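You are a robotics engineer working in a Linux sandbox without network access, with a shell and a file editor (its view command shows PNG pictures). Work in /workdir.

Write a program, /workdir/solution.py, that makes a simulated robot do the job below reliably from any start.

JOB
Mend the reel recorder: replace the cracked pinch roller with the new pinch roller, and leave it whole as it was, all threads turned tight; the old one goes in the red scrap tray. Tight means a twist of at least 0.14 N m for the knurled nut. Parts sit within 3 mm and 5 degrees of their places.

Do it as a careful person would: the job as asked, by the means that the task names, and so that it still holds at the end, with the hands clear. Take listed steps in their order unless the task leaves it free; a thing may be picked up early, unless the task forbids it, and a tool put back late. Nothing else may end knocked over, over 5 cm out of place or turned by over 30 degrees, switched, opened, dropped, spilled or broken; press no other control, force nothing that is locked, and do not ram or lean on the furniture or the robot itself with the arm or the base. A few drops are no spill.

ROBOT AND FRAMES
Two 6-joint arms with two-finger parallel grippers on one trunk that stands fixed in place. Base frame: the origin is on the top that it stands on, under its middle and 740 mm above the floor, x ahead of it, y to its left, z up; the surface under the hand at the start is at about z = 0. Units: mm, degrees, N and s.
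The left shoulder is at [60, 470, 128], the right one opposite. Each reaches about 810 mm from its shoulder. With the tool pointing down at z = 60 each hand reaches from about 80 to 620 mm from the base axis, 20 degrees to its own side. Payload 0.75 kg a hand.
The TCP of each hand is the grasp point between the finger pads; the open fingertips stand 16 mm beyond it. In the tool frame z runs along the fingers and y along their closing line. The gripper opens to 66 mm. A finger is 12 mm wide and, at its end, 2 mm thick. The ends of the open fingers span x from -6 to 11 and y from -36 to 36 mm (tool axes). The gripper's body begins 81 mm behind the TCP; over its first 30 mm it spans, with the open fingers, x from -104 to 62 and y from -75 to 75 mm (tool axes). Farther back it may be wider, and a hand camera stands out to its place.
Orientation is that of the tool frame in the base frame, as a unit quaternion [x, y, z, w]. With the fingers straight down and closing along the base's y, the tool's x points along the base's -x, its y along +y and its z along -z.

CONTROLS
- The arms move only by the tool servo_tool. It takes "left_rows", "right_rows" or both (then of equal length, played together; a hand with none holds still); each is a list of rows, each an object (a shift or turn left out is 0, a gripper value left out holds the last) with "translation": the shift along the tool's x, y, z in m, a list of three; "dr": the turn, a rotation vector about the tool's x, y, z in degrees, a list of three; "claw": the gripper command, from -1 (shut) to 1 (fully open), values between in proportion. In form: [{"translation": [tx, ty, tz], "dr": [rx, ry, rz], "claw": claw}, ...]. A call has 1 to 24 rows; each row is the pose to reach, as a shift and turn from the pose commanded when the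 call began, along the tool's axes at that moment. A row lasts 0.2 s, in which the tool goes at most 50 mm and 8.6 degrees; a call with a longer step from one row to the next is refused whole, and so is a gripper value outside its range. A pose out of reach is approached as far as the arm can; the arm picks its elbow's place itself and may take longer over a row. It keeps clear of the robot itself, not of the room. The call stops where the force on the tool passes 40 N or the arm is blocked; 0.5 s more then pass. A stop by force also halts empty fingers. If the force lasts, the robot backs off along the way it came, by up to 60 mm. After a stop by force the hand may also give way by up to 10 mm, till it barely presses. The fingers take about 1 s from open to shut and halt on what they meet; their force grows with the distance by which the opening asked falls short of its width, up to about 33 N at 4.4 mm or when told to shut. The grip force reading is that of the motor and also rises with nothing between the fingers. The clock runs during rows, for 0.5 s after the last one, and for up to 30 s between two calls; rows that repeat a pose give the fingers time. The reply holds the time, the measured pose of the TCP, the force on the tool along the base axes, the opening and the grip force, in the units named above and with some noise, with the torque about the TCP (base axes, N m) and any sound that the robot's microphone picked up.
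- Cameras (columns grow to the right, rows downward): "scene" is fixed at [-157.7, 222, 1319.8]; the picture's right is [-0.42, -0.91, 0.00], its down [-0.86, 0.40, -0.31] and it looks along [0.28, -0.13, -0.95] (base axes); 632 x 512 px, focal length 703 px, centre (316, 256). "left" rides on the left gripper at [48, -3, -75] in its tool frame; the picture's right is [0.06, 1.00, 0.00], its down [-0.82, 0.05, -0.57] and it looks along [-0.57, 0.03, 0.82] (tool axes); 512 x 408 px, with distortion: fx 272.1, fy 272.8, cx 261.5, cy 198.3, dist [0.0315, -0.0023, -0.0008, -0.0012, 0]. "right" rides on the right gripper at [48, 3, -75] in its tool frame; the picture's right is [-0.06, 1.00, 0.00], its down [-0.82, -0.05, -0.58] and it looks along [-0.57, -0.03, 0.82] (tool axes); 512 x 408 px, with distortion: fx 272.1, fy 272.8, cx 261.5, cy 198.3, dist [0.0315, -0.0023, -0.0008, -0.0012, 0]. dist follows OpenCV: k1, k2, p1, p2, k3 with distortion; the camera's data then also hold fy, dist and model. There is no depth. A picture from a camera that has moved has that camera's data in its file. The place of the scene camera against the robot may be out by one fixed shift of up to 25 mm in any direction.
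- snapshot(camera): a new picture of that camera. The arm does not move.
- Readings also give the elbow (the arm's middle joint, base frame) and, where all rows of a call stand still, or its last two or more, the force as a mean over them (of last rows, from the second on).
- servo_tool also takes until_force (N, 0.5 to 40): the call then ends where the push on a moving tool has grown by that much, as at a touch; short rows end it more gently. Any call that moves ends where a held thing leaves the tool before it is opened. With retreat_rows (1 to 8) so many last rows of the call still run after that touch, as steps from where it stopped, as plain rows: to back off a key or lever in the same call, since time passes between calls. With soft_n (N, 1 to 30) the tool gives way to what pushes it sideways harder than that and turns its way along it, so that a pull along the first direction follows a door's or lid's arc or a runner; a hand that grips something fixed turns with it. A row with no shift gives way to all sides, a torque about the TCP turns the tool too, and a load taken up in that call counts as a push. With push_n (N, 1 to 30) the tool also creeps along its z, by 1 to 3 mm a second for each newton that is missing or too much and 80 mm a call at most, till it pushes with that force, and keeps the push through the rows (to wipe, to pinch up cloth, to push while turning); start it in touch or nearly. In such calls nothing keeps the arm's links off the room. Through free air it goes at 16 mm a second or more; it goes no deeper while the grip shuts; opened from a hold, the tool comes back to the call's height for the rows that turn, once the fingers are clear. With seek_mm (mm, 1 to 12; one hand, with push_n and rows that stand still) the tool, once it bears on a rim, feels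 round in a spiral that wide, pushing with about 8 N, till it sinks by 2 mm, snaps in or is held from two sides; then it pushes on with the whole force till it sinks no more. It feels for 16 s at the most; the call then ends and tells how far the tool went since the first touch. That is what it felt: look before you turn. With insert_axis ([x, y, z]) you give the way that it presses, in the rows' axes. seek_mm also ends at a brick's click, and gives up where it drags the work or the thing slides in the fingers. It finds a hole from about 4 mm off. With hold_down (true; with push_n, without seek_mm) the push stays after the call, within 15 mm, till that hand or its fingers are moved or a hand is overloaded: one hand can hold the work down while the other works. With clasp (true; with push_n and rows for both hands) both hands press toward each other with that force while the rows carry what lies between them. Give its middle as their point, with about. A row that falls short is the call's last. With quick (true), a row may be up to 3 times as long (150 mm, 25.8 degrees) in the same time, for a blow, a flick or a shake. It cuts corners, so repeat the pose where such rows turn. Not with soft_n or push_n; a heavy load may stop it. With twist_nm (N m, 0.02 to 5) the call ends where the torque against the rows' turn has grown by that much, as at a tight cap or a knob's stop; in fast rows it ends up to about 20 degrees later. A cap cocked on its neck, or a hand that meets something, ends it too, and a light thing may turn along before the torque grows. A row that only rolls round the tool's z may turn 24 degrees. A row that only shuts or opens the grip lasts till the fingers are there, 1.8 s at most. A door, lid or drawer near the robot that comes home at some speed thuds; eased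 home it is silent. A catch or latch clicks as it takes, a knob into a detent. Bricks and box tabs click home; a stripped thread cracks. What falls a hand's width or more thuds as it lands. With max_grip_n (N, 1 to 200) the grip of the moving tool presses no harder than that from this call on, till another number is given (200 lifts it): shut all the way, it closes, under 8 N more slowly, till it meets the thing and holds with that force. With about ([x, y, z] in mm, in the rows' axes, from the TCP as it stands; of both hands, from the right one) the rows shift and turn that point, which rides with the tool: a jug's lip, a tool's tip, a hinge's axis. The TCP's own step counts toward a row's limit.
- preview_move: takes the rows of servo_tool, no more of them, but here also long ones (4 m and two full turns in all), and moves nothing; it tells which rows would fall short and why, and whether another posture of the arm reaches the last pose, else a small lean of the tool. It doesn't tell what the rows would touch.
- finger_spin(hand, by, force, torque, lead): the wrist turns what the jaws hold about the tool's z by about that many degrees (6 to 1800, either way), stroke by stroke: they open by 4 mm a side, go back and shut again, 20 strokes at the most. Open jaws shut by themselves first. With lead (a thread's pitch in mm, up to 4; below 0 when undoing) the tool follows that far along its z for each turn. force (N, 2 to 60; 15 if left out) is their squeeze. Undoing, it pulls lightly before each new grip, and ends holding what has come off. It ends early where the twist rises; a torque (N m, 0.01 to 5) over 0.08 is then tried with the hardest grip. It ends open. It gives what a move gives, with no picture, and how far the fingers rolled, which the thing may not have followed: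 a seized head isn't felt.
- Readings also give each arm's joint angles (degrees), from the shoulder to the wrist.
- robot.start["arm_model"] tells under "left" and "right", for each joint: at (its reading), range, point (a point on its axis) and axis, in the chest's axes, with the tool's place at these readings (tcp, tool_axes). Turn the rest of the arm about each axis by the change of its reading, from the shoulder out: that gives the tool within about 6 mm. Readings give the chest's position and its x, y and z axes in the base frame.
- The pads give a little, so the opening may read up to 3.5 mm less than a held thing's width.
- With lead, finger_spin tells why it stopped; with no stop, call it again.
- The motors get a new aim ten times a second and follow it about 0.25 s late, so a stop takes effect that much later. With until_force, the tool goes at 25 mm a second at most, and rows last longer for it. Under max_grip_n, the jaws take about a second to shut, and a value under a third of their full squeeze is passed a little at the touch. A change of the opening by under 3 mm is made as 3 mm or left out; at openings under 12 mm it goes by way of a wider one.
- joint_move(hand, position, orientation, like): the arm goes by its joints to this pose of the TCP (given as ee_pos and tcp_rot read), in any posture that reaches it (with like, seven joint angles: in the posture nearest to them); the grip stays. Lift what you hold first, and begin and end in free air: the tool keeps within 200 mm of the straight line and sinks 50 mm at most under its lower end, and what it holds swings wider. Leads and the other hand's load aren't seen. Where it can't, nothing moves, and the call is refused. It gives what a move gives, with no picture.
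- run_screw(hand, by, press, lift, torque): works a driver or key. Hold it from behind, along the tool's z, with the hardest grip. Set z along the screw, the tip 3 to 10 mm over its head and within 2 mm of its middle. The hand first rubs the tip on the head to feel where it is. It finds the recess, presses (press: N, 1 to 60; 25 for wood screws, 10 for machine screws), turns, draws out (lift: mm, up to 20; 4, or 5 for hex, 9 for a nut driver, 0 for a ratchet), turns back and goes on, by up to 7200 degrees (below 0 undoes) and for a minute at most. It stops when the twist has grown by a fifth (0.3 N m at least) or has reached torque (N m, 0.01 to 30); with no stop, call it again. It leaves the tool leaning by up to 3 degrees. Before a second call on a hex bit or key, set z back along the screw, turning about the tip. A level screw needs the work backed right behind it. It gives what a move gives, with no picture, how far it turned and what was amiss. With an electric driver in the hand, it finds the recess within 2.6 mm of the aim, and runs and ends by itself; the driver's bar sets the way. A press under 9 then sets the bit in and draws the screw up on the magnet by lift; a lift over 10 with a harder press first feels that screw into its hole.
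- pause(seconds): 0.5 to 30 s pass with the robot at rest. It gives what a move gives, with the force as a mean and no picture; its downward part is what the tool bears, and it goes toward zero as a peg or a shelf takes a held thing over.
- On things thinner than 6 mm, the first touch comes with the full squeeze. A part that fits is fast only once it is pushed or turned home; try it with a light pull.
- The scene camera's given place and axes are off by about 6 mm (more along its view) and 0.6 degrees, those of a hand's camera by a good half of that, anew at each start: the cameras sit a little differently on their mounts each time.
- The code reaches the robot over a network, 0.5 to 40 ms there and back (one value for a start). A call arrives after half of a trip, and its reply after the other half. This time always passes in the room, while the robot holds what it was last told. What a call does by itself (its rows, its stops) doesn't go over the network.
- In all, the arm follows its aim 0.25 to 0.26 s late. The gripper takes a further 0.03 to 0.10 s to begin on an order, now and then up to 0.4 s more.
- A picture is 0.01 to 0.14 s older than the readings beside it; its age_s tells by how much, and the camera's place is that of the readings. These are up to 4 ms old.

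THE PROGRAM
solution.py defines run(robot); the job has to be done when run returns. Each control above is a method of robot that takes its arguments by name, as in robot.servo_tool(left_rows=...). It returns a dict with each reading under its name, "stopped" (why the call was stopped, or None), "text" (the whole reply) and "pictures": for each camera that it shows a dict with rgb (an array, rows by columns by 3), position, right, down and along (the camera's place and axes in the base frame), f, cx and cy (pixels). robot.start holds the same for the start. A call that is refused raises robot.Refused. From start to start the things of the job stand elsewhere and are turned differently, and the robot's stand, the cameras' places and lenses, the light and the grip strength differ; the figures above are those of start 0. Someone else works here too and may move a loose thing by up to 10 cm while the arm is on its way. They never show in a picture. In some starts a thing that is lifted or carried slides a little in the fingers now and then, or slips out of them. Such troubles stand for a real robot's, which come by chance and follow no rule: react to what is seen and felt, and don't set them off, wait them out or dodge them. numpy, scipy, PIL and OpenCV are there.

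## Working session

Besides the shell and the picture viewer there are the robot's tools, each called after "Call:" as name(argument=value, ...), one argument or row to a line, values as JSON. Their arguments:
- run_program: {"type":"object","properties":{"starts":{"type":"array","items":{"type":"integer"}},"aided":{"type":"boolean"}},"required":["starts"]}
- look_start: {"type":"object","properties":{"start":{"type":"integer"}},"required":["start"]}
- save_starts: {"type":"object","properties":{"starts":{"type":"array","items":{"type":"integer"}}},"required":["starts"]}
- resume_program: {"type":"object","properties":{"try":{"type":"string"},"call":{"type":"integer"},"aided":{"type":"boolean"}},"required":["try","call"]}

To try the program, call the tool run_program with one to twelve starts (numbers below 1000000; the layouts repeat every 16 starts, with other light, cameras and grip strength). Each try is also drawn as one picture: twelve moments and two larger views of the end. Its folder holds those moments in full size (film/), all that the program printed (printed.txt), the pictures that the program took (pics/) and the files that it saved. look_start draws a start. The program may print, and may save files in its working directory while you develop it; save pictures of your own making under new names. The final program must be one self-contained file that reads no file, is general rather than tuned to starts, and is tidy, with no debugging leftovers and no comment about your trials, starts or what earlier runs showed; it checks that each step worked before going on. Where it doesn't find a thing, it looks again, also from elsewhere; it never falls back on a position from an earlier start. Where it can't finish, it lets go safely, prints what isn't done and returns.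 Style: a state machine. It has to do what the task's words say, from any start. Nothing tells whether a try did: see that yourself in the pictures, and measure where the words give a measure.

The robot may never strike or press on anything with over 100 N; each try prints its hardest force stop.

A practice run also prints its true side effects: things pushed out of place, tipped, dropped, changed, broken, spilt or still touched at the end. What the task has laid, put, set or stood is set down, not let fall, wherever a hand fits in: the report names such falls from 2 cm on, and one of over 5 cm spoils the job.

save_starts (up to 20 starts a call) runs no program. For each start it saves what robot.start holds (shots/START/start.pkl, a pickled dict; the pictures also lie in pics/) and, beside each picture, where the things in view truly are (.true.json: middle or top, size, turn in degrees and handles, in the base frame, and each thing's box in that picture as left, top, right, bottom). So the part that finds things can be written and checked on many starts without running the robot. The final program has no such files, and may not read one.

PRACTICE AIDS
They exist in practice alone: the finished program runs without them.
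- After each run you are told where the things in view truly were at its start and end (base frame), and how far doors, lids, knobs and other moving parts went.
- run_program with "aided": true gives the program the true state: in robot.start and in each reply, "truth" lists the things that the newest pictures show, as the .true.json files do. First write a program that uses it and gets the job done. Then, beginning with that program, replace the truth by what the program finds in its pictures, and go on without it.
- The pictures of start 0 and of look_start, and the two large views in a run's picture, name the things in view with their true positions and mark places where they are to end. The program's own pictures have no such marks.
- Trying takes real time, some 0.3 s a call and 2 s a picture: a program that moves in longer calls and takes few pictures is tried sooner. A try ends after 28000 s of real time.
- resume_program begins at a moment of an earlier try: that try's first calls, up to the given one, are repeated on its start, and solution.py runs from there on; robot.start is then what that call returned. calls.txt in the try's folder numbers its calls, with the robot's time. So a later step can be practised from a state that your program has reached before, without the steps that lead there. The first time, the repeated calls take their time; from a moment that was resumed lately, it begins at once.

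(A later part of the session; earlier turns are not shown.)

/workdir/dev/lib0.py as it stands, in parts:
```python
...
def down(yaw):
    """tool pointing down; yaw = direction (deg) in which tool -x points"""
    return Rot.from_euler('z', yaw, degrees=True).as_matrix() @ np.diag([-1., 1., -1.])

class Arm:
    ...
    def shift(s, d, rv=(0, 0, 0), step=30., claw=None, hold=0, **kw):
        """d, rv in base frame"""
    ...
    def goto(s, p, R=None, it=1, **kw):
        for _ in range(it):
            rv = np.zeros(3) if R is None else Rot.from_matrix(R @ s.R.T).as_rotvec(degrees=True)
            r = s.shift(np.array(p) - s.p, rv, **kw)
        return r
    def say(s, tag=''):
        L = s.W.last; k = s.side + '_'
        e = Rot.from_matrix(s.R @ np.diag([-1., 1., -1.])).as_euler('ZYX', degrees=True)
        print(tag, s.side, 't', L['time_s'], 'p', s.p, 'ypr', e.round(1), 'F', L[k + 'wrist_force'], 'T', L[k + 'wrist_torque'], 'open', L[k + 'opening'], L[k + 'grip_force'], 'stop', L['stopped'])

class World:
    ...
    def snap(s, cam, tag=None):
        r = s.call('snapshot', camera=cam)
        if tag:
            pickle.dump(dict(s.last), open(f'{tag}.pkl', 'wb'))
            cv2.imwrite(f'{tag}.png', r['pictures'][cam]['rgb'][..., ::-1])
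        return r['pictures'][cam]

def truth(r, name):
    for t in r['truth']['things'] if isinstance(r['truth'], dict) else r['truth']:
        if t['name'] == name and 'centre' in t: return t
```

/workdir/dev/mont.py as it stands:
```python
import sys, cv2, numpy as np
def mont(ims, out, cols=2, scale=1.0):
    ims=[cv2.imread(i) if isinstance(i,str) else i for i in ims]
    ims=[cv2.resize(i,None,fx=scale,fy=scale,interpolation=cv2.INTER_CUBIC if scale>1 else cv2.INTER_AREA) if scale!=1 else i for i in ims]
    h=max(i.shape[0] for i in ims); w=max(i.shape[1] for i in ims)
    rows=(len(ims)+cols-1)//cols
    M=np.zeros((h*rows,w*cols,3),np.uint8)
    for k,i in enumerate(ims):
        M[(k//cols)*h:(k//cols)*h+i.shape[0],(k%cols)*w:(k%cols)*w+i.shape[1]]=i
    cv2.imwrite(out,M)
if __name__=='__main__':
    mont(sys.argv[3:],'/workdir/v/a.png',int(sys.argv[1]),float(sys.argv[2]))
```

View /workdir/v/a.png

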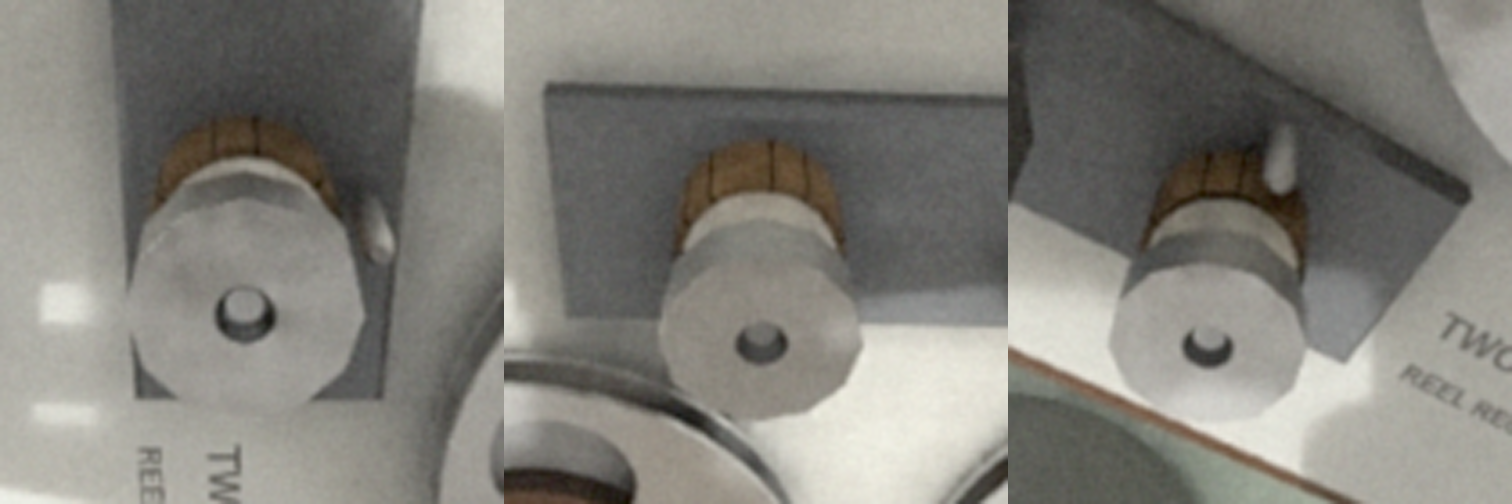

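View /workdir/runs/004_start0/film.png

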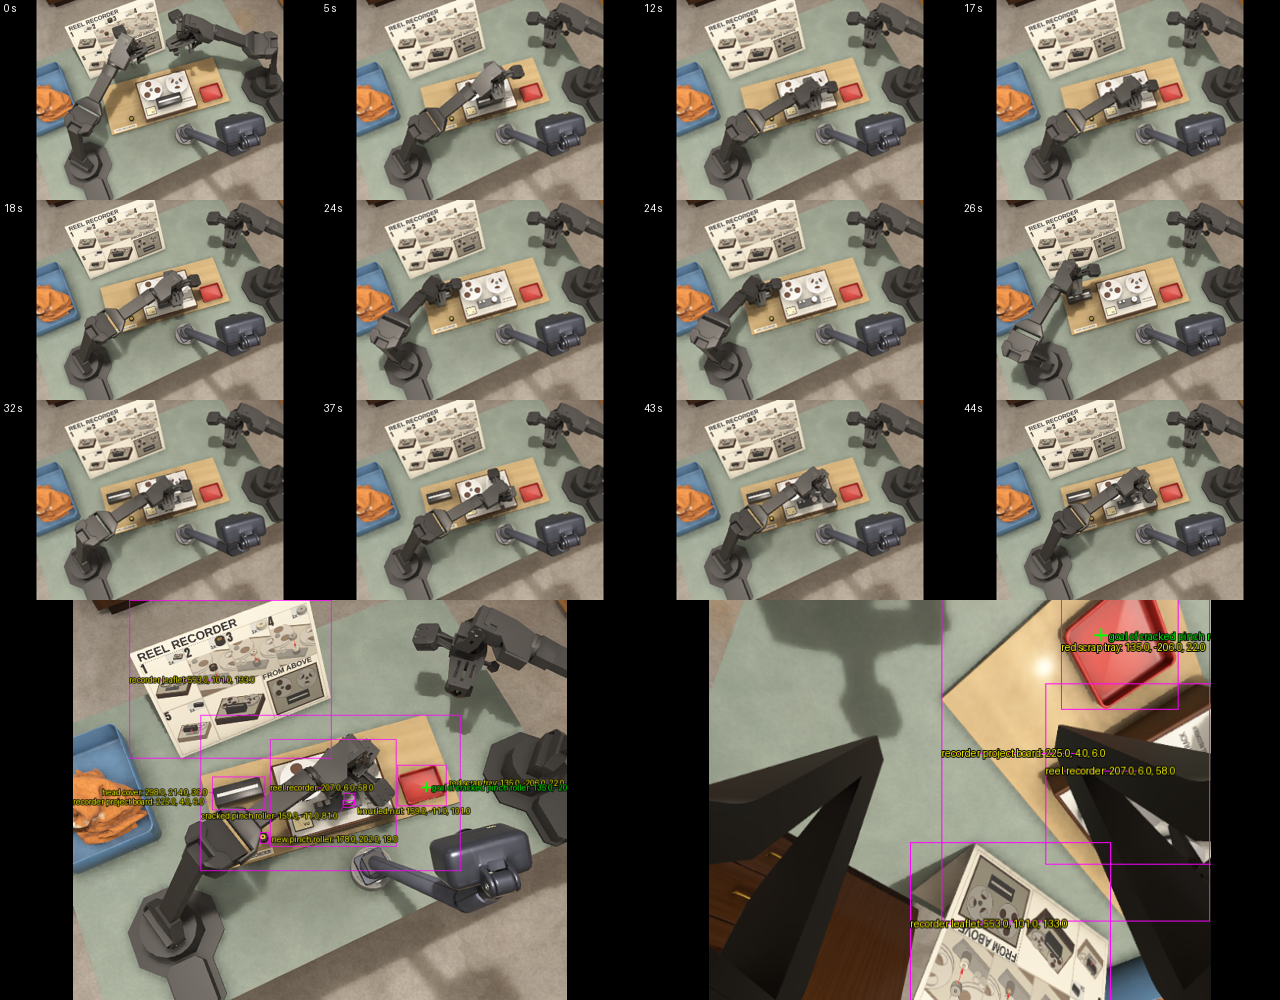

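```bash
cd /workdir/dev && cat > e3.py <<'EOF'
def run(robot):
    W = World(robot); L, Rt = W.L, W.Rt
    rec = truth(robot.start, 'reel recorder'); yaw = rec['yaw']; o = np.array(rec['centre']) * [1, 1, 0]
    Rz = Rot.from_euler('z', yaw, degrees=True).as_matrix()
    P = lambda x, y, z: o + Rz @ np.array([x, y, z], float)
    data = []
    def shot(A, tag):
        pic = W.snap(A.side); d = {k: v for k, v in W.last.items() if k not in ('pictures', 'text')}
        data.append(dict(tag=tag, side=A.side, pic=pic, read=d))
    def tilt(y, t): return down(yaw + y) @ Rot.from_euler('y', t, degrees=True).as_matrix()
    Rt.goto([250, -300, 280], down(45))
    L.goto(P(0, -42, 260), down(yaw))
    for (x, y, z, a, t) in [(-60, -20, 260, 0, 0), (-60, -20, 220, 0, 20), (-30, -20, 200, 0, 30), (-40, -42, 180, 0, 0)]:
        L.goto(P(x, y, z), tilt(a, t), it=2); shot(L, 'on')
    L.goto(P(0, -42, 145), down(yaw), it=2); shot(L, 'on')
    L.goto(P(0, -42, 103), down(yaw), it=2, until_force=15); shot(L, 'on')
    L.shift([0,0,0], claw=-1); shot(L, 'held')
    L.shift([0,0,30], step=6); shot(L, 'held')
    L.shift([0,0,60]); shot(L, 'held')
    L.goto(P(-215, 70, 190), down(yaw)); shot(L, 'held')
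    L.goto(P(-215, 70, 70), down(yaw)); shot(L, 'held')
    L.shift([0,0,-35], until_force=8); L.say()
    L.shift([0,0,0], claw=1); shot(L, 'parked')
    L.shift([0,0,150]); shot(L, 'parked')
    L.goto(P(-190, -57, 150), down(yaw), it=2); shot(L, 'new')
    L.goto(P(-190, -57, 60), down(yaw), it=2); shot(L, 'new')
    L.goto(P(-190, -57, 200), down(yaw))
    for (x, y, z, a, t) in [(-60, -20, 260, 0, 0), (-60, -20, 220, 0, 20), (-30, -20, 200, 0, 30), (-40, -42, 180, 0, 0), (-60, -42, 150, 0, 25), (0, -42, 150, 0, 25), (60, -42, 150, 0, 25), (60, 30, 150, 0, 25), (-40, 30, 150, 0, 25),
                            (23, -45, 170, 0, 0), (23, -45, 130, 0, 0), (23, -45, 130, 30, 0), (23, -45, 130, 60, 0), (23, -45, 180, 90, 0), (0, -20, 200, 90, 25), (23, -45, 130, -45, 0), (-30, -45, 135, 0, -25), (23, -45, 200, 0, 0)]:
        L.goto(P(x, y, z), tilt(a, t), it=2); shot(L, 'off')
    L.goto(P(23, -45, 200), down(yaw), it=2)
    for c in (0.5, 0.0, -0.25, -0.5, -1, 1):
        L.shift([0,0,0], claw=c); shot(L, 'claw'); L.say()
    L.goto([250, 300, 260], down(-45))
    Rt.goto(P(100, -45, 250), down(yaw + 180))
    for (x, y, z, a, t) in [(60, -20, 260, 0, 0), (60, -20, 220, 0, 20), (23, -45, 180, 0, 0), (23, -45, 130, 0, 0), (80, -45, 135, 0, -25), (23, -45, 130, -45, 0), (23, -45, 200, 0, 0), (220, -42, 200, 0, 0), (220, -42, 100, 0, 0)]:
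        Rt.goto(P(x, y, z), tilt(a + 180, t), it=2); shot(Rt, 'off')
    pickle.dump(dict(data=data, start=robot.start), open('data.pkl', 'wb'))
EOF
cat lib0.py e3.py > ../solution.py
```

```text
(no output)
```

Call:
run_program(
  starts=[0,3,12],
  aided=true,
)

```text
start 0: the program ran to its end; ended at 107 s after 139 calls; force stops 0; side effects: none; picture: runs/005_start0/film.png
truly, at the start (base frame, mm): reel recorder middle [207.0, 6.0, 58.0], turned -98.0 degrees; new pinch roller middle [177.0, 202.0, 19.0], turned -98.0 degrees; head cover middle [165.0, 12.0, 90.0], turned -98.0 degrees; red scrap tray top [135.0, -206.0, 16.0], turned -98.0 degrees; recorder leaflet middle [553.0, 101.0, 133.0], turned -90.0 degrees; recorder project board middle [225.0, 4.0, 6.0], turned -98.0 degrees; red scrap tray middle [135.0, -206.0, 22.0], turned -98.0 degrees
truly, at the end (base frame, mm): reel recorder middle [207.0, 6.0, 58.0], turned -98.0 degrees; new pinch roller middle [177.0, 202.0, 19.0], turned -98.0 degrees; knurled nut middle [159.0, -11.0, 101.0], turned -98.0 degrees; head cover middle [313.0, 210.0, 36.0], turned -99.0 degrees; cracked pinch roller middle [159.0, -11.0, 81.0], turned -98.0 degrees; red scrap tray top [135.0, -206.0, 16.0], turned -98.0 degrees; red scrap tray middle [135.0, -206.0, 22.0], turned -98.0 degrees; recorder project board middle [225.0, 4.0, 6.0], turned -98.0 degrees; orange t-shirt middle [420.0, 544.0, 39.0], its own corners (two of the hem, then the upper outer ends) [[415.0, 463.0, 6.0], [397.0, 539.0, 5.0], [518.0, 560.0, 5.0], [347.0, 483.0, 7.0]], the middle of its top edge [473.0, 636.0, 6.0], 17% lying open; wash tub middle [430.0, 535.0, 43.0], turned -90.0 degrees; recorder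 leaflet middle [553.0, 101.0, 133.0], turned -90.0 degrees
 left t 27.4 p [310.7 208.7  47.7] ypr [-98.1  -1.3   1.1] F [1.9, -1.0, 4.1] T [0.18, 0.24, 0.03] open 44.3 32.5 stop None
 left t 77.0 p [158.5 -11.3 196.2] ypr [-98.    0.3  -0.3] F [2.7, -10.9, 5.0] T [0.33, 0.14, 0.0] open 50.0 0.0 stop None
 left t 78.1 p [158.8 -10.9 193.8] ypr [-98.    0.5  -0.4] F [0.9, 0.8, 0.2] T [0.04, 0.03, 0.0] open 33.1 0.1 stop None
 left t 79.1 p [159.  -10.9 193.8] ypr [-98.    0.5  -0.3] F [-0.7, 2.1, -0.6] T [-0.1, 0.03, -0.01] open 25.1 0.2 stop None
 left t 80.0 p [158.6 -10.5 193.9] ypr [-98.    0.6  -0.4] F [-0.5, -1.9, 1.8] T [0.34, 0.03, 0.01] open 16.0 0.0 stop None
 left t 81.0 p [158.8 -10.5 193.9] ypr [-98.    0.5  -0.3] F [0.1, 1.1, -0.8] T [-0.09, 0.05, 0.02] open 0.0 25.2 stop None
 left t 82.5 p [159.  -10.9 193. ] ypr [-98.    0.5  -0.2] F [-1.0, 6.4, -4.3] T [-0.26, 0.04, -0.03] open 65.9 0.1 stop None

start 3: the program ran to its end; ended at 106 s after 139 calls; force stops 0; side effects: none; picture: runs/005_start3/film.png
truly, at the start (base frame, mm): reel recorder middle [259.0, -4.0, 58.0], turned -79.0 degrees; new pinch roller middle [168.0, 172.0, 19.0], turned -79.0 degrees; head cover middle [217.0, -12.0, 90.0], turned -79.0 degrees; red scrap tray top [259.0, -228.0, 16.0], turned -79.0 degrees; red scrap tray middle [259.0, -228.0, 22.0], turned -79.0 degrees; recorder project board middle [277.0, -1.0, 6.0], turned -79.0 degrees; recorder leaflet middle [576.0, -60.0, 133.0], turned -91.0 degrees
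truly, at the end (base frame, mm): reel recorder middle [259.0, -4.0, 58.0], turned -79.0 degrees; new pinch roller middle [168.0, 172.0, 19.0], turned -79.0 degrees; dust washer middle [218.0, -36.0, 91.0], turned -79.0 degrees; knurled nut middle [218.0, -36.0, 101.0], turned -79.0 degrees; head cover middle [286.0, 220.0, 36.0], turned -79.0 degrees; cracked pinch roller middle [218.0, -36.0, 81.0], turned -79.0 degrees; red scrap tray top [259.0, -228.0, 16.0], turned -79.0 degrees; red scrap tray middle [259.0, -228.0, 22.0], turned -79.0 degrees; recorder project board middle [277.0, -1.0, 6.0], turned -79.0 degrees; recorder leaflet middle [576.0, -60.0, 133.0], turned -91.0 degrees; orange t-shirt middle [470.0, 544.0, 39.0], its own corners (two of the hem, then the upper outer ends) [[466.0, 463.0, 6.0], [447.0, 539.0, 5.0], [568.0, 560.0, 5.0], [397.0, 483.0, 7.0]], the middle of its top edge [523.0, 636.0, 6.0], 17% lying open; wash tub middle [480.0, 535.0, 43.0], turned -90.0 degrees
 left t 25.9 p [289.8 219.8  48.4] ypr [-79.   -2.    0.9] F [3.0, -2.2, 6.0] T [0.24, 0.25, 0.01] open 44.6 32.4 stop None
 left t 76.4 p [218.  -36.4 198.6] ypr [-79.    0.1  -0.1] F [-1.5, 3.4, 0.0] T [-0.01, 0.08, -0.05] open 49.8 0.2 stop None
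 left t 77.6 p [218.1 -36.4 198.5] ypr [-79.    0.1  -0.1] F [-1.3, 2.3, 0.0] T [-0.03, 0.09, 0.03] open 32.6 0.0 stop None
 left t 78.5 p [218.  -36.  198.5] ypr [-79.    0.3  -0.1] F [-5.0, 15.1, -6.6] T [-0.27, 0.01, 0.0] open 24.6 0.0 stop None
 left t 79.5 p [218.6 -37.  195.6] ypr [-79.    0.2   0. ] F [2.8, -9.4, 4.6] T [0.19, 0.12, -0.04] open 16.6 0.0 stop None
 left t 80.6 p [218.7 -36.6 195.6] ypr [-79.    0.3   0. ] F [1.8, -5.1, 2.5] T [0.17, 0.16, 0.02] open 0.0 25.5 stop None
 left t 82.2 p [218.6 -35.2 197.2] ypr [-78.9   0.5   0.2] F [-4.9, 21.2, -8.7] T [-0.25, -0.01, -0.01] open 65.9 0.0 stop None

start 12: the program ran to its end; ended at 108 s after 139 calls; force stops 0; side effects: none; picture: runs/005_start12/film.png
truly, at the start (base frame, mm): reel recorder middle [251.0, 72.0, 58.0], turned -76.0 degrees; new pinch roller middle [149.0, 242.0, 19.0], turned -76.0 degrees; head cover middle [209.0, 61.0, 90.0], turned -76.0 degrees; red scrap tray top [265.0, -152.0, 16.0], turned -76.0 degrees; red scrap tray middle [265.0, -152.0, 22.0], turned -76.0 degrees; recorder project board middle [268.0, 76.0, 6.0], turned -76.0 degrees; recorder leaflet middle [584.0, 44.0, 133.0], turned -89.0 degrees; orange t-shirt middle [470.0, 544.0, 39.0], its own corners (two of the hem, then the upper outer ends) [[465.0, 463.0, 6.0], [447.0, 539.0, 5.0], [568.0, 560.0, 5.0], [397.0, 483.0, 7.0]], the middle of its top edge [523.0, 636.0, 6.0], 17% lying open; wash tub middle [480.0, 535.0, 43.0], turned -90.0 degrees
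truly, at the end (base frame, mm): reel recorder middle [251.0, 72.0, 58.0], turned -76.0 degrees; new pinch roller middle [149.0, 242.0, 19.0], turned -76.0 degrees; dust washer middle [213.0, 37.0, 91.0], turned -76.0 degrees; knurled nut middle [212.0, 37.0, 101.0], turned -76.0 degrees; head cover middle [269.0, 297.0, 36.0], turned -75.0 degrees; cracked pinch roller middle [213.0, 37.0, 81.0], turned -76.0 degrees; red scrap tray top [265.0, -152.0, 16.0], turned -76.0 degrees; red scrap tray middle [265.0, -152.0, 22.0], turned -76.0 degrees; recorder project board middle [268.0, 76.0, 6.0], turned -76.0 degrees; recorder leaflet middle [584.0, 44.0, 133.0], turned -89.0 degrees; orange t-shirt middle [470.0, 544.0, 39.0], its own corners (two of the hem, then the upper outer ends) [[465.0, 463.0, 6.0], [447.0, 539.0, 5.0], [568.0, 560.0, 5.0], [397.0, 483.0, 7.0]], the middle of its top edge [523.0, 636.0, 6.0], 17% lying open; wash tub middle [480.0, 535.0, 43.0], turned -90.0 degrees
 left t 27.6 p [268.5 297.5  49.5] ypr [-75.4  -1.7   0.8] F [-1.5, 0.4, -1.8] T [-0.25, -0.37, 0.01] open 44.1 31.1 stop stopped in row 2 (left hand): the force on the tool changed by as much as was asked; the commanded pose now lies on the row's line, as far along as the tool got
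 left t 77.9 p [212.   37.7 197.9] ypr [-76.4   0.3  -0.1] F [1.5, -6.7, 4.9] T [0.28, 0.12, 0.06] open 50.1 0.0 stop None
 left t 78.8 p [212.3  36.6 197.7] ypr [-76.4   0.1  -0.1] F [2.6, -7.8, 4.6] T [0.32, 0.0, 0.05] open 33.0 0.1 stop None
 left t 79.8 p [212.1  37.2 196.6] ypr [-76.4   0.3  -0.1] F [2.6, -8.3, 5.3] T [0.2, 0.09, -0.02] open 24.9 0.0 stop None
 left t 80.7 p [212.1  37.2 196.5] ypr [-76.4   0.3  -0.1] F [-1.0, 2.3, -1.5] T [-0.21, -0.03, -0.01] open 15.9 0.0 stop None
 left t 81.7 p [212.1  37.2 196.5] ypr [-76.4   0.3  -0.1] F [-0.7, 2.7, -1.6] T [-0.22, -0.07, -0.01] open 0.0 24.8 stop None
 left t 83.2 p [212.1  37.3 196.5] ypr [-76.4   0.3  -0.1] F [-0.3, 2.3, -0.5] T [-0.2, -0.05, -0.01] open 66.0 0.1 stop None
```

```bash
ls /workdir/runs
```

```text
002_start1
003_start0
004_start0
005_start0
005_start12
005_start3
```

```bash
cd /workdir
cat > dev/geo.py <<'EOF'
import numpy as np, cv2, pickle
from scipy.spatial.transform import Rotation as Rot
def camR(pic): 
    R=np.array([pic['right'],pic['down'],pic['along']]).T
    u,_,v=np.linalg.svd(R); return u@v
def proj(pic,R,c,P):
    q=(P-c)@R; x=q[...,0]/q[...,2]; y=q[...,1]/q[...,2]
    d=pic.get('dist',np.zeros(5)); r2=x*x+y*y; k=1+r2*(d[0]+r2*(d[1]+r2*d[4]))
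    xd=x*k+2*d[2]*x*y+d[3]*(r2+2*x*x); yd=y*k+d[2]*(r2+2*y*y)+2*d[3]*x*y
    return np.stack([pic['f']*xd+pic['cx'],pic.get('fy',pic['f'])*yd+pic['cy']],-1)
def ortho(pic,R,c,z,x0,x1,y0,y1,s):
    X,Y=np.meshgrid(np.arange(x0,x1,1/s),np.arange(y1,y0,-1/s))
    uv=proj(pic,R,c,np.stack([X,Y,np.full_like(X,z)],-1)).astype(np.float32)
    return cv2.remap(pic['rgb'],uv[...,0],uv[...,1],cv2.INTER_CUBIC)
def load(run):
    D=pickle.load(open(f'/workdir/runs/{run}/data.pkl','rb'))
    rec=[t for t in D['start']['truth'] if t['name']=='reel recorder'][0]
    Rz=Rot.from_euler('z',rec['yaw'],degrees=True).as_matrix(); o=np.array(rec['centre'])*[1,1,0]
    for d in D['data']:
        d['R']=Rz.T@camR(d['pic']); d['c']=Rz.T@(d['pic']['position']-o)
    D['Rz'],D['o']=Rz,o
    return D
EOF
cd dev; python3 -c "
from geo import *
from mont import mont
D=load('005_start3')
print([(i,d['tag']) for i,d in enumerate(D['data'])])
mont([D['data'][i]['pic']['rgb'][...,::-1] for i in (0,1,2,6,8,10,13,14,15,16,17,19,22,29,31,36)],'../v/a.png',4,0.75)
"
```

```text
[(0, 'on'), (1, 'on'), (2, 'on'), (3, 'on'), (4, 'on'), (5, 'on'), (6, 'held'), (7, 'held'), (8, 'held'), (9, 'held'), (10, 'held'), (11, 'parked'), (12, 'parked'), (13, 'new'), (14, 'new'), (15, 'off'), (16, 'off'), (17, 'off'), (18, 'off'), (19, 'off'), (20, 'off'), (21, 'off'), (22, 'off'), (23, 'off'), (24, 'off'), (25, 'off'), (26, 'off'), (27, 'off'), (28, 'off'), (29, 'off'), (30, 'off'), (31, 'off'), (32, 'off'), (33, 'claw'), (34, 'claw'), (35, 'claw'), (36, 'claw'), (37, 'claw'), (38, 'claw'), (39, 'off'), (40, 'off'), (41, 'off'), (42, 'off'), (43, 'off'), (44, 'off'), (45, 'off'), (46, 'off'), (47, 'off')]
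```

View /workdir/v/a.png

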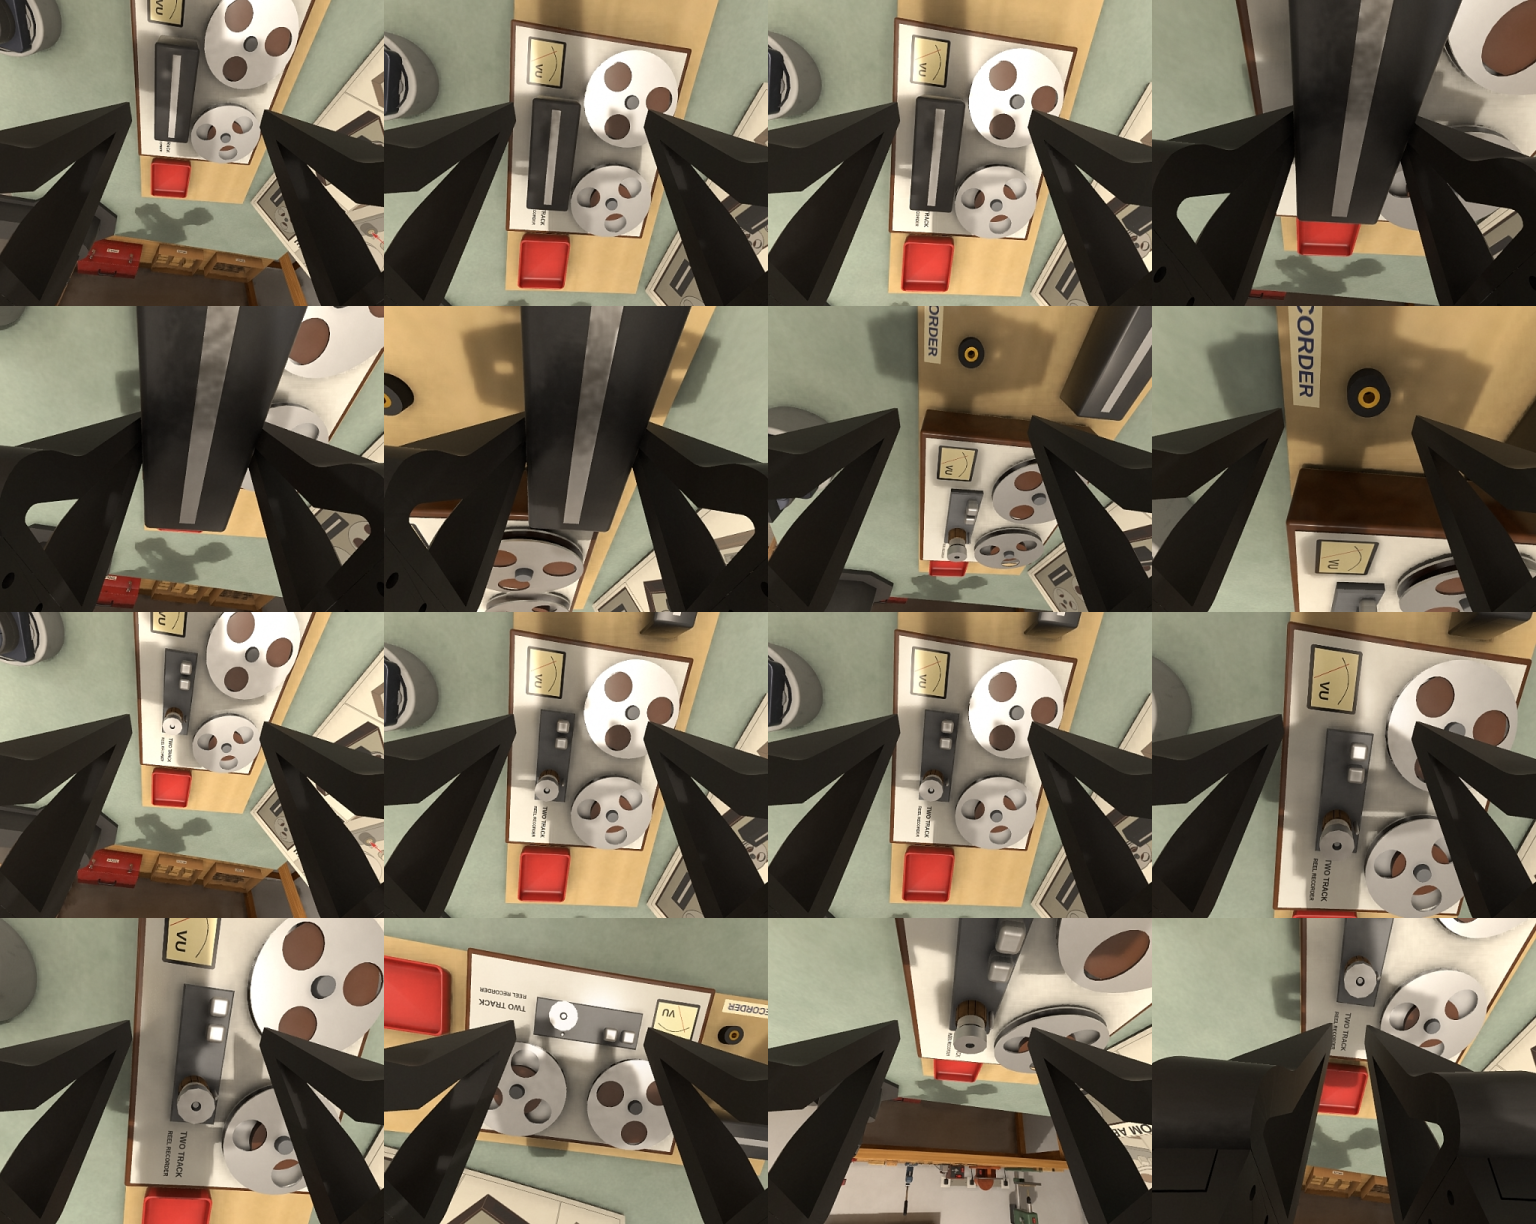

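```bash
cd /workdir/dev; python3 -c "
from geo import *
D=load('005_start3')
d=D['data'][16]
im=cv2.resize(d['pic']['rgb'][:350,150:450,::-1],None,fx=3,fy=3,interpolation=cv2.INTER_CUBIC)
for x in range(0,900,150): cv2.putText(im,str(150+x//3),(x,12),0,0.4,(0,0,255)); cv2.line(im,(x+1,14),(x+1,24),(0,0,255))
for y in range(0,1050,150): cv2.putText(im,str(y//3),(0,y+14),0,0.4,(0,0,255)); cv2.line(im,(0,y+1),(24,y+1),(0,0,255))
cv2.imwrite('../v/a.png',im); print(d['c'])
"
```

```text
[-77.688122   -20.75778649 305.        ]
```

View /workdir/v/a.png

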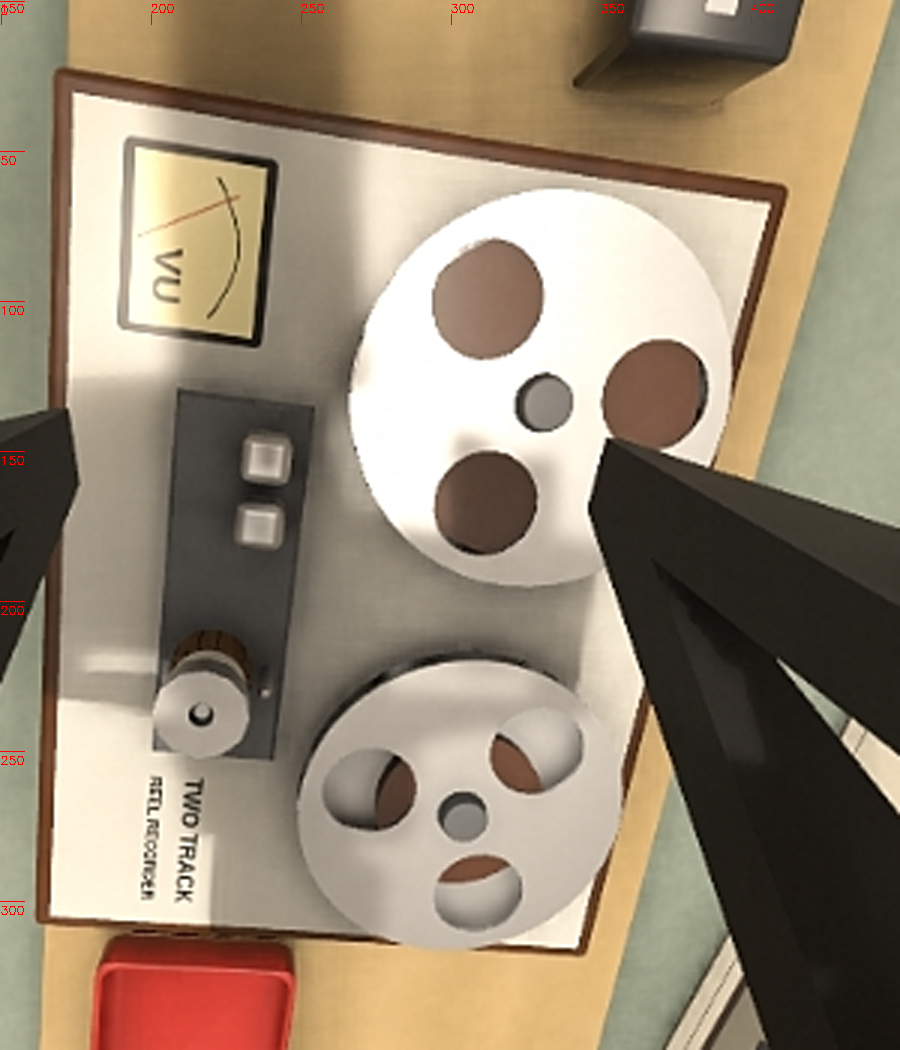

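```bash
cd /workdir/dev; cat > m1.py <<'EOF'
from geo import *
from scipy.optimize import least_squares
D=load('005_start3')
d=D['data'][16]; pic=d['pic']
f=lambda x,y:np.array([150+(x-1)/3,(y-1)/3])
px=np.array([f(73,93),f(768,203),f(578,948),f(51,917)])
def pose(v): return Rot.from_rotvec(v[:3]).as_matrix()@d['R'], d['c']+v[3:6]
def res(v):
    R,c=pose(v); a,b=124,v[6]
    return (proj(pic,R,c,np.array([[-a,-b,66],[-a,b,66],[a,b,66],[a,-b,66.]]))-px).ravel()
r=least_squares(res,[0,0,0,0,0,0,94]); print(np.degrees(r.x[:3]),r.x[3:],r.fun)
R,c=pose(r.x)
def back(p,z):
    r=least_squares(lambda q:proj(pic,R,c,np.array([q[0],q[1],z]))-p,[0,0]); return r.x.round(1)
for n,p,z in [('vu',(123,138),68),('vu',(277,160),68),('vu',(261,347),68),('vu',(117,328),68),('vui',(134,148),68),('vui',(266,168),68),('vui',(252,338),68),('vui',(129,322),68),
 ('pl',(178,391),70),('pl',(315,407),70),('pl',(272,759),70),('pl',(153,751),70),('head',(266,458),82),('head',(259,525),82),('nut',(201,713),107),('cap',(265,692),88),
 ('hubL',(547,404),86),('hubR',(465,819),86),('hL',(489,298),82),('hL',(655,394),82),('hL',(486,502),82),('hR',(369,790),82),('hR',(537,749),82),('hR',(478,893),82),('rimL',(350,395),82),('rimL',(734,385),82),('rimR',(298,820),82),('rimR',(622,790),82),('h',(433,300),82),('h',(544,298),82),
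 ('out',(56,68),64),('out',(788,187),64),('out',(585,954),64),('out',(37,921),64)]:
    print(n,back(f(*p),z))
EOF
python3 m1.py
```

```text
[ 2.91144381 -2.16131145  3.95356224] [  5.39051625 -15.65273197   2.0986594   93.51439156] [ 0.0472097   0.08420245  0.04402753 -0.08289765 -0.03830529 -0.05306752
 -0.08501227  0.03710234]
vu [-115.6  -80.5]
vu [-116.2  -41.3]
vu [-69.8 -41. ]
vu [-69.7 -80.3]
vui [-113.7  -77.7]
vui [-114.   -43.9]
vui [-71.8 -43.7]
vui [-71.6 -77.2]
pl [-55.3 -62.7]
pl [-55.7 -24.3]
pl [ 55.9 -25.2]
pl [ 56.4 -63. ]
head [-41.5 -36.7]
head [-22.7 -36.8]
nut [ 24. -47.]
cap [ 24.9 -30.2]
hubL [-64.9  36.7]
hubR [62.7 36.4]
hL [-89.4  17.1]
hL [-70.9  67.3]
hL [-36.3  26.1]
hR [57.5  5.5]
hR [38.6 56.2]
hR [92.2 46.8]
rimL [-60.7 -16. ]
rimL [-75.8  88.7]
rimR [ 69.9 -15.4]
rimR [50.4 86.5]
h [-87.1   2.5]
h [-91.2  31.6]
out [-129.3  -98.3]
out [-128.9   99. ]
out [128.1  97.8]
out [127.5 -98.5]
```

```bash
cd /workdir/dev; cat > ba.py <<'EOF'
from geo import *
from scipy.optimize import least_squares
from scipy.ndimage import map_coordinates, gaussian_filter
import sys
P0=dict(da=124,db=94,vx0=-113.8,vx1=-71.7,vy0=-77.5,vy1=-43.8,vz=68,px0=-55.5,px1=56,py0=-62.5,py1=-24.5,pz=70,
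 rx=64,ry=36,rz=82,rR=53,hr=14.7,hd=31,aL=101,aR=20,nx=23.7,ny=-45.5,nz=107,nr=3,
 ba=300,by0=-107,by1=143, sx=50,sy0=-47,sy1=-38,sz=113.3,lx=-64,ly=36)
def line(a,b,n,k):
    t=(np.arange(k)+.5)/k; t=0.04+0.92*t
    P=np.array(a,float)+t[:,None]*(np.array(b,float)-a); return P,np.tile(np.array(n,float),(k,1))
def rect(x0,x1,y0,y1,z,s,kx,ky):
    # s=+1: brighter outside
    L=[line((x0,y0,z),(x1,y0,z),(0,-s,0),kx),line((x0,y1,z),(x1,y1,z),(0,s,0),kx),line((x0,y0,z),(x0,y1,z),(-s,0,0),ky),line((x1,y0,z),(x1,y1,z),(s,0,0),ky)]
    return np.vstack([l[0] for l in L]),np.vstack([l[1] for l in L])
def circ(x,y,z,r,s,k):
    a=np.arange(k)*2*np.pi/k; n=np.stack([np.cos(a),np.sin(a),0*a],1); return np.array([x,y,z])+r*n,s*n
def model(p):
    G={}
    G['deck']=rect(-p['da'],p['da'],-p['db'],p['db'],66,-1,50,40)
    G['vu']=rect(p['vx0'],p['vx1'],p['vy0'],p['vy1'],p['vz'],-1,12,10)
    G['plate']=rect(p['px0'],p['px1'],p['py0'],p['py1'],p['pz'],1,36,12)
    for s,x,y,a in (('L',p['lx'],p['ly'],p['aL']),('R',p['rx'],p['ry'],p['aR'])):
        G['rim'+s]=circ(x,y,p['rz'],p['rR'],-1,60)
        for k in range(3):
            t=np.radians(a+120*k); G[f'h{s}{k}']=circ(x+p['hd']*np.cos(t),y+p['hd']*np.sin(t),p['rz'],p['hr'],1,24)
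    G['nut']=circ(p['nx'],p['ny'],p['nz'],p['nr'],1,16)
    G['stripe']=rect(-p['sx'],p['sx'],p['sy0'],p['sy1'],p['sz'],-1,24,3)
    return np.vstack([g[0] for g in G.values()]),np.vstack([g[1] for g in G.values()]),np.concatenate([[k]*len(g[0]) for k,g in G.items()])
def hidden(P,c,tag,g):
    h=np.zeros(len(P),bool)
    def at(z):
        t=(z-P[:,2])/(c[2]-P[:,2]); return P+t[:,None]*(c-P), t>0.002
    for z in (72,77,82):
        Q,ok=at(z)
        for x in (-64,64): h|=ok&(np.hypot(Q[:,0]-x,Q[:,1]-36)<56)&(P[:,2]<75)
    if tag=='on':
        for z in range(67,114,5):
            Q,ok=at(z); h|=ok&(abs(Q[:,0])<61)&(abs(Q[:,1]+42.4)<25)
        h|=np.isin(g,['plate','nut'])
    else:
        for z in range(74,108,4):
            Q,ok=at(z); h|=ok&(np.hypot(Q[:,0]-23.7,Q[:,1]+45.4)<15)
        for z in (74,82):
            Q,ok=at(z); h|=ok&(abs(Q[:,0]+32)<18)&(abs(Q[:,1]+36)<9)
        h|=g=='stripe'
    return h
def prep(d):
    rgb=d['pic']['rgb'].astype(np.float32)
    d['g']=np.log(gaussian_filter(rgb.mean(2),0.7)+12)
    d['lin']=gaussian_filter(rgb.mean(2),0.7)
    dark=(gaussian_filter(rgb.max(2),2)<48).astype(np.uint8); dark[:120]=0
    dark=cv2.morphologyEx(dark,cv2.MORPH_OPEN,np.ones((9,9),np.uint8))
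    n,lab=cv2.connectedComponents(dark); keep=set(lab[200:,0])|set(lab[200:,-1])|set(lab[-1]); keep.discard(0)
    d['mask']=cv2.dilate(np.isin(lab,list(keep)).astype(np.uint8),np.ones((15,15),np.uint8))>0
def samples(d,p):
    P,N,g=model(p); pic=d['pic']; R,c=d['R'],d['c']
    uv=proj(pic,R,c,P); T=np.cross(N,[0,0,1.]); t=proj(pic,R,c,P+.2*T)-uv; n=np.stack([-t[:,1],t[:,0]],1); n/=np.linalg.norm(n,axis=1)[:,None]
    n*=np.sign((n*(proj(pic,R,c,P+.2*N)-uv)).sum(1))[:,None]
    q=(P-c)@R
    ok=(q[:,2]>20)&(np.hypot(q[:,0],q[:,1])<1.4*q[:,2])&~hidden(P,c,d['tag'],g)
    return uv,n,ok,g
def coarse(d,p):
    gx=cv2.Sobel(d['g'],cv2.CV_32F,1,0)/8; gy=cv2.Sobel(d['g'],cv2.CV_32F,0,1)/8
    m=np.hypot(gx,gy); s=~d['mask']/(m+0.03); gx=gaussian_filter(gx*s,1.5); gy=gaussian_filter(gy*s,1.5)
    best=(-1,)
    R0,c0=d['R'],d['c']
    for roll in range(-8,9,2):
      for dz in (-8,0,8):
        d['R']=Rot.from_euler('z',roll,degrees=True).as_matrix()@R0; d['c']=c0+[0,0,dz]
        uv,n,ok,g=samples(d,p); ok&=(uv[:,0]>-40)&(uv[:,0]<552)&(uv[:,1]>-40)&(uv[:,1]<448); uv=np.rint(uv[ok]).astype(int); n=n[ok]
        B=60; X=np.pad(gx,B+41); Y=np.pad(gy,B+41); S=np.zeros((2*B+1,2*B+1),np.float32)
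        for (u,v),(a,b) in zip(uv+41,n): S+=a*X[v:v+2*B+1,u:u+2*B+1]+b*Y[v:v+2*B+1,u:u+2*B+1]
        j,i=np.unravel_index(S.argmax(),S.shape)
        if S.max()>best[0]: best=(S.max(),d['R'],d['c'],uv+[i-B,j-B],model(p)[0][ok])
    _,R,c,uv,P=best
    r=least_squares(lambda v:np.r_[(proj(d['pic'],Rot.from_rotvec(v[:3]).as_matrix()@R,c+v[3:],P)-uv).ravel()*.1,v[3:]/5],np.zeros(6))
    d['R']=Rot.from_rotvec(r.x[:3]).as_matrix()@R; d['c']=c+r.x[3:]
def match(d,p,w):
    uv,n,ok,g=samples(d,p)
    ok&=(uv[:,0]>4)&(uv[:,0]<507)&(uv[:,1]>4)&(uv[:,1]<403)
    idx=np.where(ok)[0]; idx=idx[~d['mask'][uv[idx,1].astype(int),uv[idx,0].astype(int)]]
    s=np.arange(-w-1,w+1.01,.5); t=np.stack([-n[idx,1],n[idx,0]],1)
    v=0
    for k in (-1.5,0,1.5):
        Q=uv[idx,None]+s[None,:,None]*n[idx,None]+k*t[:,None]
        v=v+map_coordinates(d['lin'],[Q[...,1],Q[...,0]],order=1,mode='nearest')/3
    gr=v[:,2:]-v[:,:-2]; s=s[1:-1]
    j=gr[:,1:-1].argmax(1)+1; r=np.arange(len(idx)); a,b,c=gr[r,j-1],gr[r,j],gr[r,j+1]
    good=(b>=a)&(b>=c)&(b>0.06*(v[r,j+1]+10))
    off=s[j]+.25*(a-c)/np.minimum(a-2*b+c,-1e-6)
    idx=idx[good]; d['m']=(idx,uv[idx]+off[good,None]*n[idx],n[idx],g[idx])
def resid(d,P,v=None):
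    idx,uv,n,_=d['m']; R,c=d['R'],d['c']
    if v is not None: R=Rot.from_rotvec(v[:3]).as_matrix()@R; c=c+v[3:]
    return ((proj(d['pic'],R,c,P[idx])-uv)*n).sum(1)
def refine(d,p,ws=(10,7,5,3,2)):
    P=model(p)[0]
    for w in ws:
        match(d,p,w)
        r=least_squares(lambda v:np.r_[resid(d,P,v),v[3:]/10],np.zeros(6),loss='cauchy',f_scale=w/5,x_scale=[.01]*3+[1]*3)
        d['R']=Rot.from_rotvec(r.x[:3]).as_matrix()@d['R']; d['c']=d['c']+r.x[3:]
def draw(d,p,s=2):
    im=cv2.resize(d['pic']['rgb'][...,::-1],None,fx=s,fy=s,interpolation=cv2.INTER_CUBIC)
    uv,n,ok,g=samples(d,p)
    for u in uv[ok]: cv2.circle(im,tuple(np.rint((u+.5)*s-.5).astype(int)),1,(0,0,255),-1)
    for u in d['m'][1]: cv2.circle(im,tuple(np.rint((u+.5)*s-.5).astype(int)),1,(0,255,0),-1)
    return im
if __name__=='__main__':
    A=[]
    for run in ('005_start0','005_start3','005_start12'):
        D=load(run)
        for i,d in enumerate(D['data']):
            if d['tag']=='off' or (d['tag']=='on' and i<4):
                d['R0'],d['c0']=d['R'],d['c']; d['id']=(run,i)
                prep(d); coarse(d,P0); refine(d,P0); e=resid(d,model(P0)[0])
                print(run,i,len(e),np.median(abs(e)).round(2),Rot.from_matrix(d['R']@d['R0'].T).as_rotvec(degrees=True).round(1),(d['c']-d['c0']).round(1))
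                A.append(d)
    pickle.dump(A,open('A.pkl','wb'))
EOF
time python3 ba.py > ba.txt; awk 'NR%3==0' ba.txt
```

```text
005_start0 2 376 0.33 [ 2.1  1.8 -1.1] [10.  -5.4 -0.4]
005_start0 16 452 0.31 [ 2.7  1.8 -1.2] [ 9.3 -6.7  0.9]
005_start0 19 325 0.37 [ 2.5  1.2 -1.6] [ 6.3 -5.3 -0.6]
005_start0 22 267 0.41 [ 2.4  1.3 -0.8] [ 8.3 -6.8 -2.3]
005_start0 25 134 0.47 [ 1.6  0.7 -1.9] [ 6.  -1.  -3.2]
005_start0 28 291 0.35 [ 1.7  1.2 -0.9] [ 7.1  0.3 -2.9]
005_start0 31 186 0.42 [ 2.2  2.2 -2. ] [ 6.9 -1.2  2.1]
005_start0 40 474 0.37 [ 1.6 -2.8  0.6] [-1.6  4.8  8.3]
005_start0 43 311 0.26 [ 2.  -2.5  1.8] [4.2 7.4 3.3]
005_start0 46 412 0.2 [ 1.8 -2.7  1.2] [2.2 7.3 6.9]
005_start3 1 403 0.31 [ 3.2 -2.2  4. ] [  5.5 -17.7   2.2]
005_start3 15 404 0.36 [ 2.1 -2.   4.5] [  6.9 -18.7   4.6]
005_start3 18 304 0.38 [ 1.7 -2.1  4.3] [  6.8 -17.5   3.2]
005_start3 21 299 0.47 [ 3.4 -2.1  3.9] [  6.3 -17.8  -0.1]
005_start3 24 191 0.5 [ 0.9 -2.4  3.8] [  4.4 -14.5   3.2]
005_start3 27 207 0.33 [ 1.6 -2.6  4. ] [  8.4 -13.9   1.9]
005_start3 30 94 0.07 [-4.8 -2.1  4.4] [-6.1 -0.2 -6. ]
005_start3 39 421 0.35 [-1.4  0.7  1.7] [-2.9 -0.9  1.1]
005_start3 42 251 0.41 [-1.8  0.8  1. ] [-4.2  1.1  0.2]
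005_start3 45 318 0.3 [-2.   0.5  1.4] [-3.8  1.4  0.6]
005_start12 0 357 0.32 [-0.2  0.2 -0.9] [-3.7  1.   2.6]
005_start12 3 250 0.43 [-2.1  0.1 -0.6] [-3.8  8.8  2.2]
005_start12 17 452 0.34 [-1.4  0.4 -0.8] [-3.2  6.2  4.6]
005_start12 20 331 0.44 [-1.3  0.2 -0.7] [-4.   5.3  3.8]
005_start12 23 368 0.5 [-0.5  0.1 -0.7] [-4.   2.9  3.8]
005_start12 26 170 0.27 [ 0.   0.6 -0.4] [-2.1  2.4  1.6]
005_start12 29 417 0.32 [-0.7 -0.3 -1. ] [-4.3  1.3  4.5]
005_start12 32 229 0.25 [-0.9  0.3 -1. ] [-3.4  5.   3.3]
005_start12 41 317 0.3 [-0.7  0.   1.2] [0.7 2.4 5.6]
005_start12 44 270 0.56 [-1.2  0.6  1.1] [5.3 2.8 7.2]
005_start12 47 241 0.25 [-0.5  0.4  0.7] [-0.5  1.5  5.8]
real	0m47.334s
user	0m46.354s
sys	0m1.024s
```

```bash
cd /workdir/dev; cat > ba2.py <<'EOF'
from ba import *
A=pickle.load(open('A.pkl','rb'))
p=dict(P0)
free=[k for k in p if k not in ('da','ba','by0','by1')]
for it in range(6):
    H=np.eye(len(free))*1e-2; gvec=np.zeros(len(free))
    P=model(p)[0]; Pd=[]
    for k in free:
        q=dict(p); q[k]+=.01; Pd.append(model(q)[0])
    tot=[]
    for d in A:
        refine(d,p,(4,2) if it<2 else (2,))
        e=resid(d,P)
        if len(e)<150: continue
        Jp=np.stack([(resid(d,Q)-e)/.01 for Q in Pd],1)
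        Jc=np.stack([(resid(d,P,np.eye(6)[k]*h)-e)/h for k,h in enumerate([1e-5]*3+[1e-3]*3)],1)
        w=1/np.sqrt(1+(e/.4)**2); Jp*=w[:,None]; Jc*=w[:,None]; ew=e*w
        Q,_=np.linalg.qr(Jc); Jp-=Q@(Q.T@Jp); ew-=Q@(Q.T@ew)
        H+=Jp.T@Jp; gvec+=Jp.T@ew; tot.append(e)
    dx=-np.linalg.solve(H,gvec)*1.3
    for k,x in zip(free,dx): p[k]+=x
    print(it,np.median(abs(np.concatenate(tot))).round(3))
print({k:round(float(v),2) for k,v in p.items()})
for d in A: refine(d,p,(2,))
P=model(p)[0]
E={}
for d in A:
    for g,e in zip(d['m'][3],resid(d,P)): E.setdefault(g,[]).append(e)
for g,e in E.items(): print(g,len(e),np.median(e).round(2),np.median(np.abs(e)).round(2))
pickle.dump((A,p),open('A2.pkl','wb'))
EOF
time python3 ba2.py
```

```text
0 0.349
1 0.175
2 0.137
3 0.126
4 0.12
5 0.117
{'da': 124.0, 'db': 93.58, 'vx0': -114.13, 'vx1': -71.66, 'vy0': -77.64, 'vy1': -43.82, 'vz': 66.09, 'px0': -56.17, 'px1': 56.03, 'py0': -63.09, 'py1': -24.24, 'pz': 70.37, 'rx': 64.88, 'ry': 37.53, 'rz': 78.62, 'rR': 52.87, 'hr': 14.97, 'hd': 31.46, 'aL': 100.01, 'aR': 20.02, 'nx': 24.31, 'ny': -46.64, 'nz': 107.28, 'nr': 3.27, 'ba': 300.0, 'by0': -107.0, 'by1': 143.0, 'sx': 50.86, 'sy0': -47.8, 'sy1': -39.44, 'sz': 114.31, 'lx': -65.01, 'ly': 37.6}
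deck 7118 0.01 0.08
vu 2353 -0.01 0.11
rimL 2288 0.0 0.18
hL0 1160 0.01 0.1
hL1 1331 0.03 0.11
hL2 1607 0.0 0.1
rimR 2313 0.0 0.26
hR0 1260 0.07 0.15
hR1 1281 0.06 0.15
hR2 1794 0.01 0.14
stripe 648 0.0 0.09
plate 5724 -0.0 0.13
nut 1141 0.02 0.14
real	0m8.547s
user	0m8.252s
sys	0m0.467s
```

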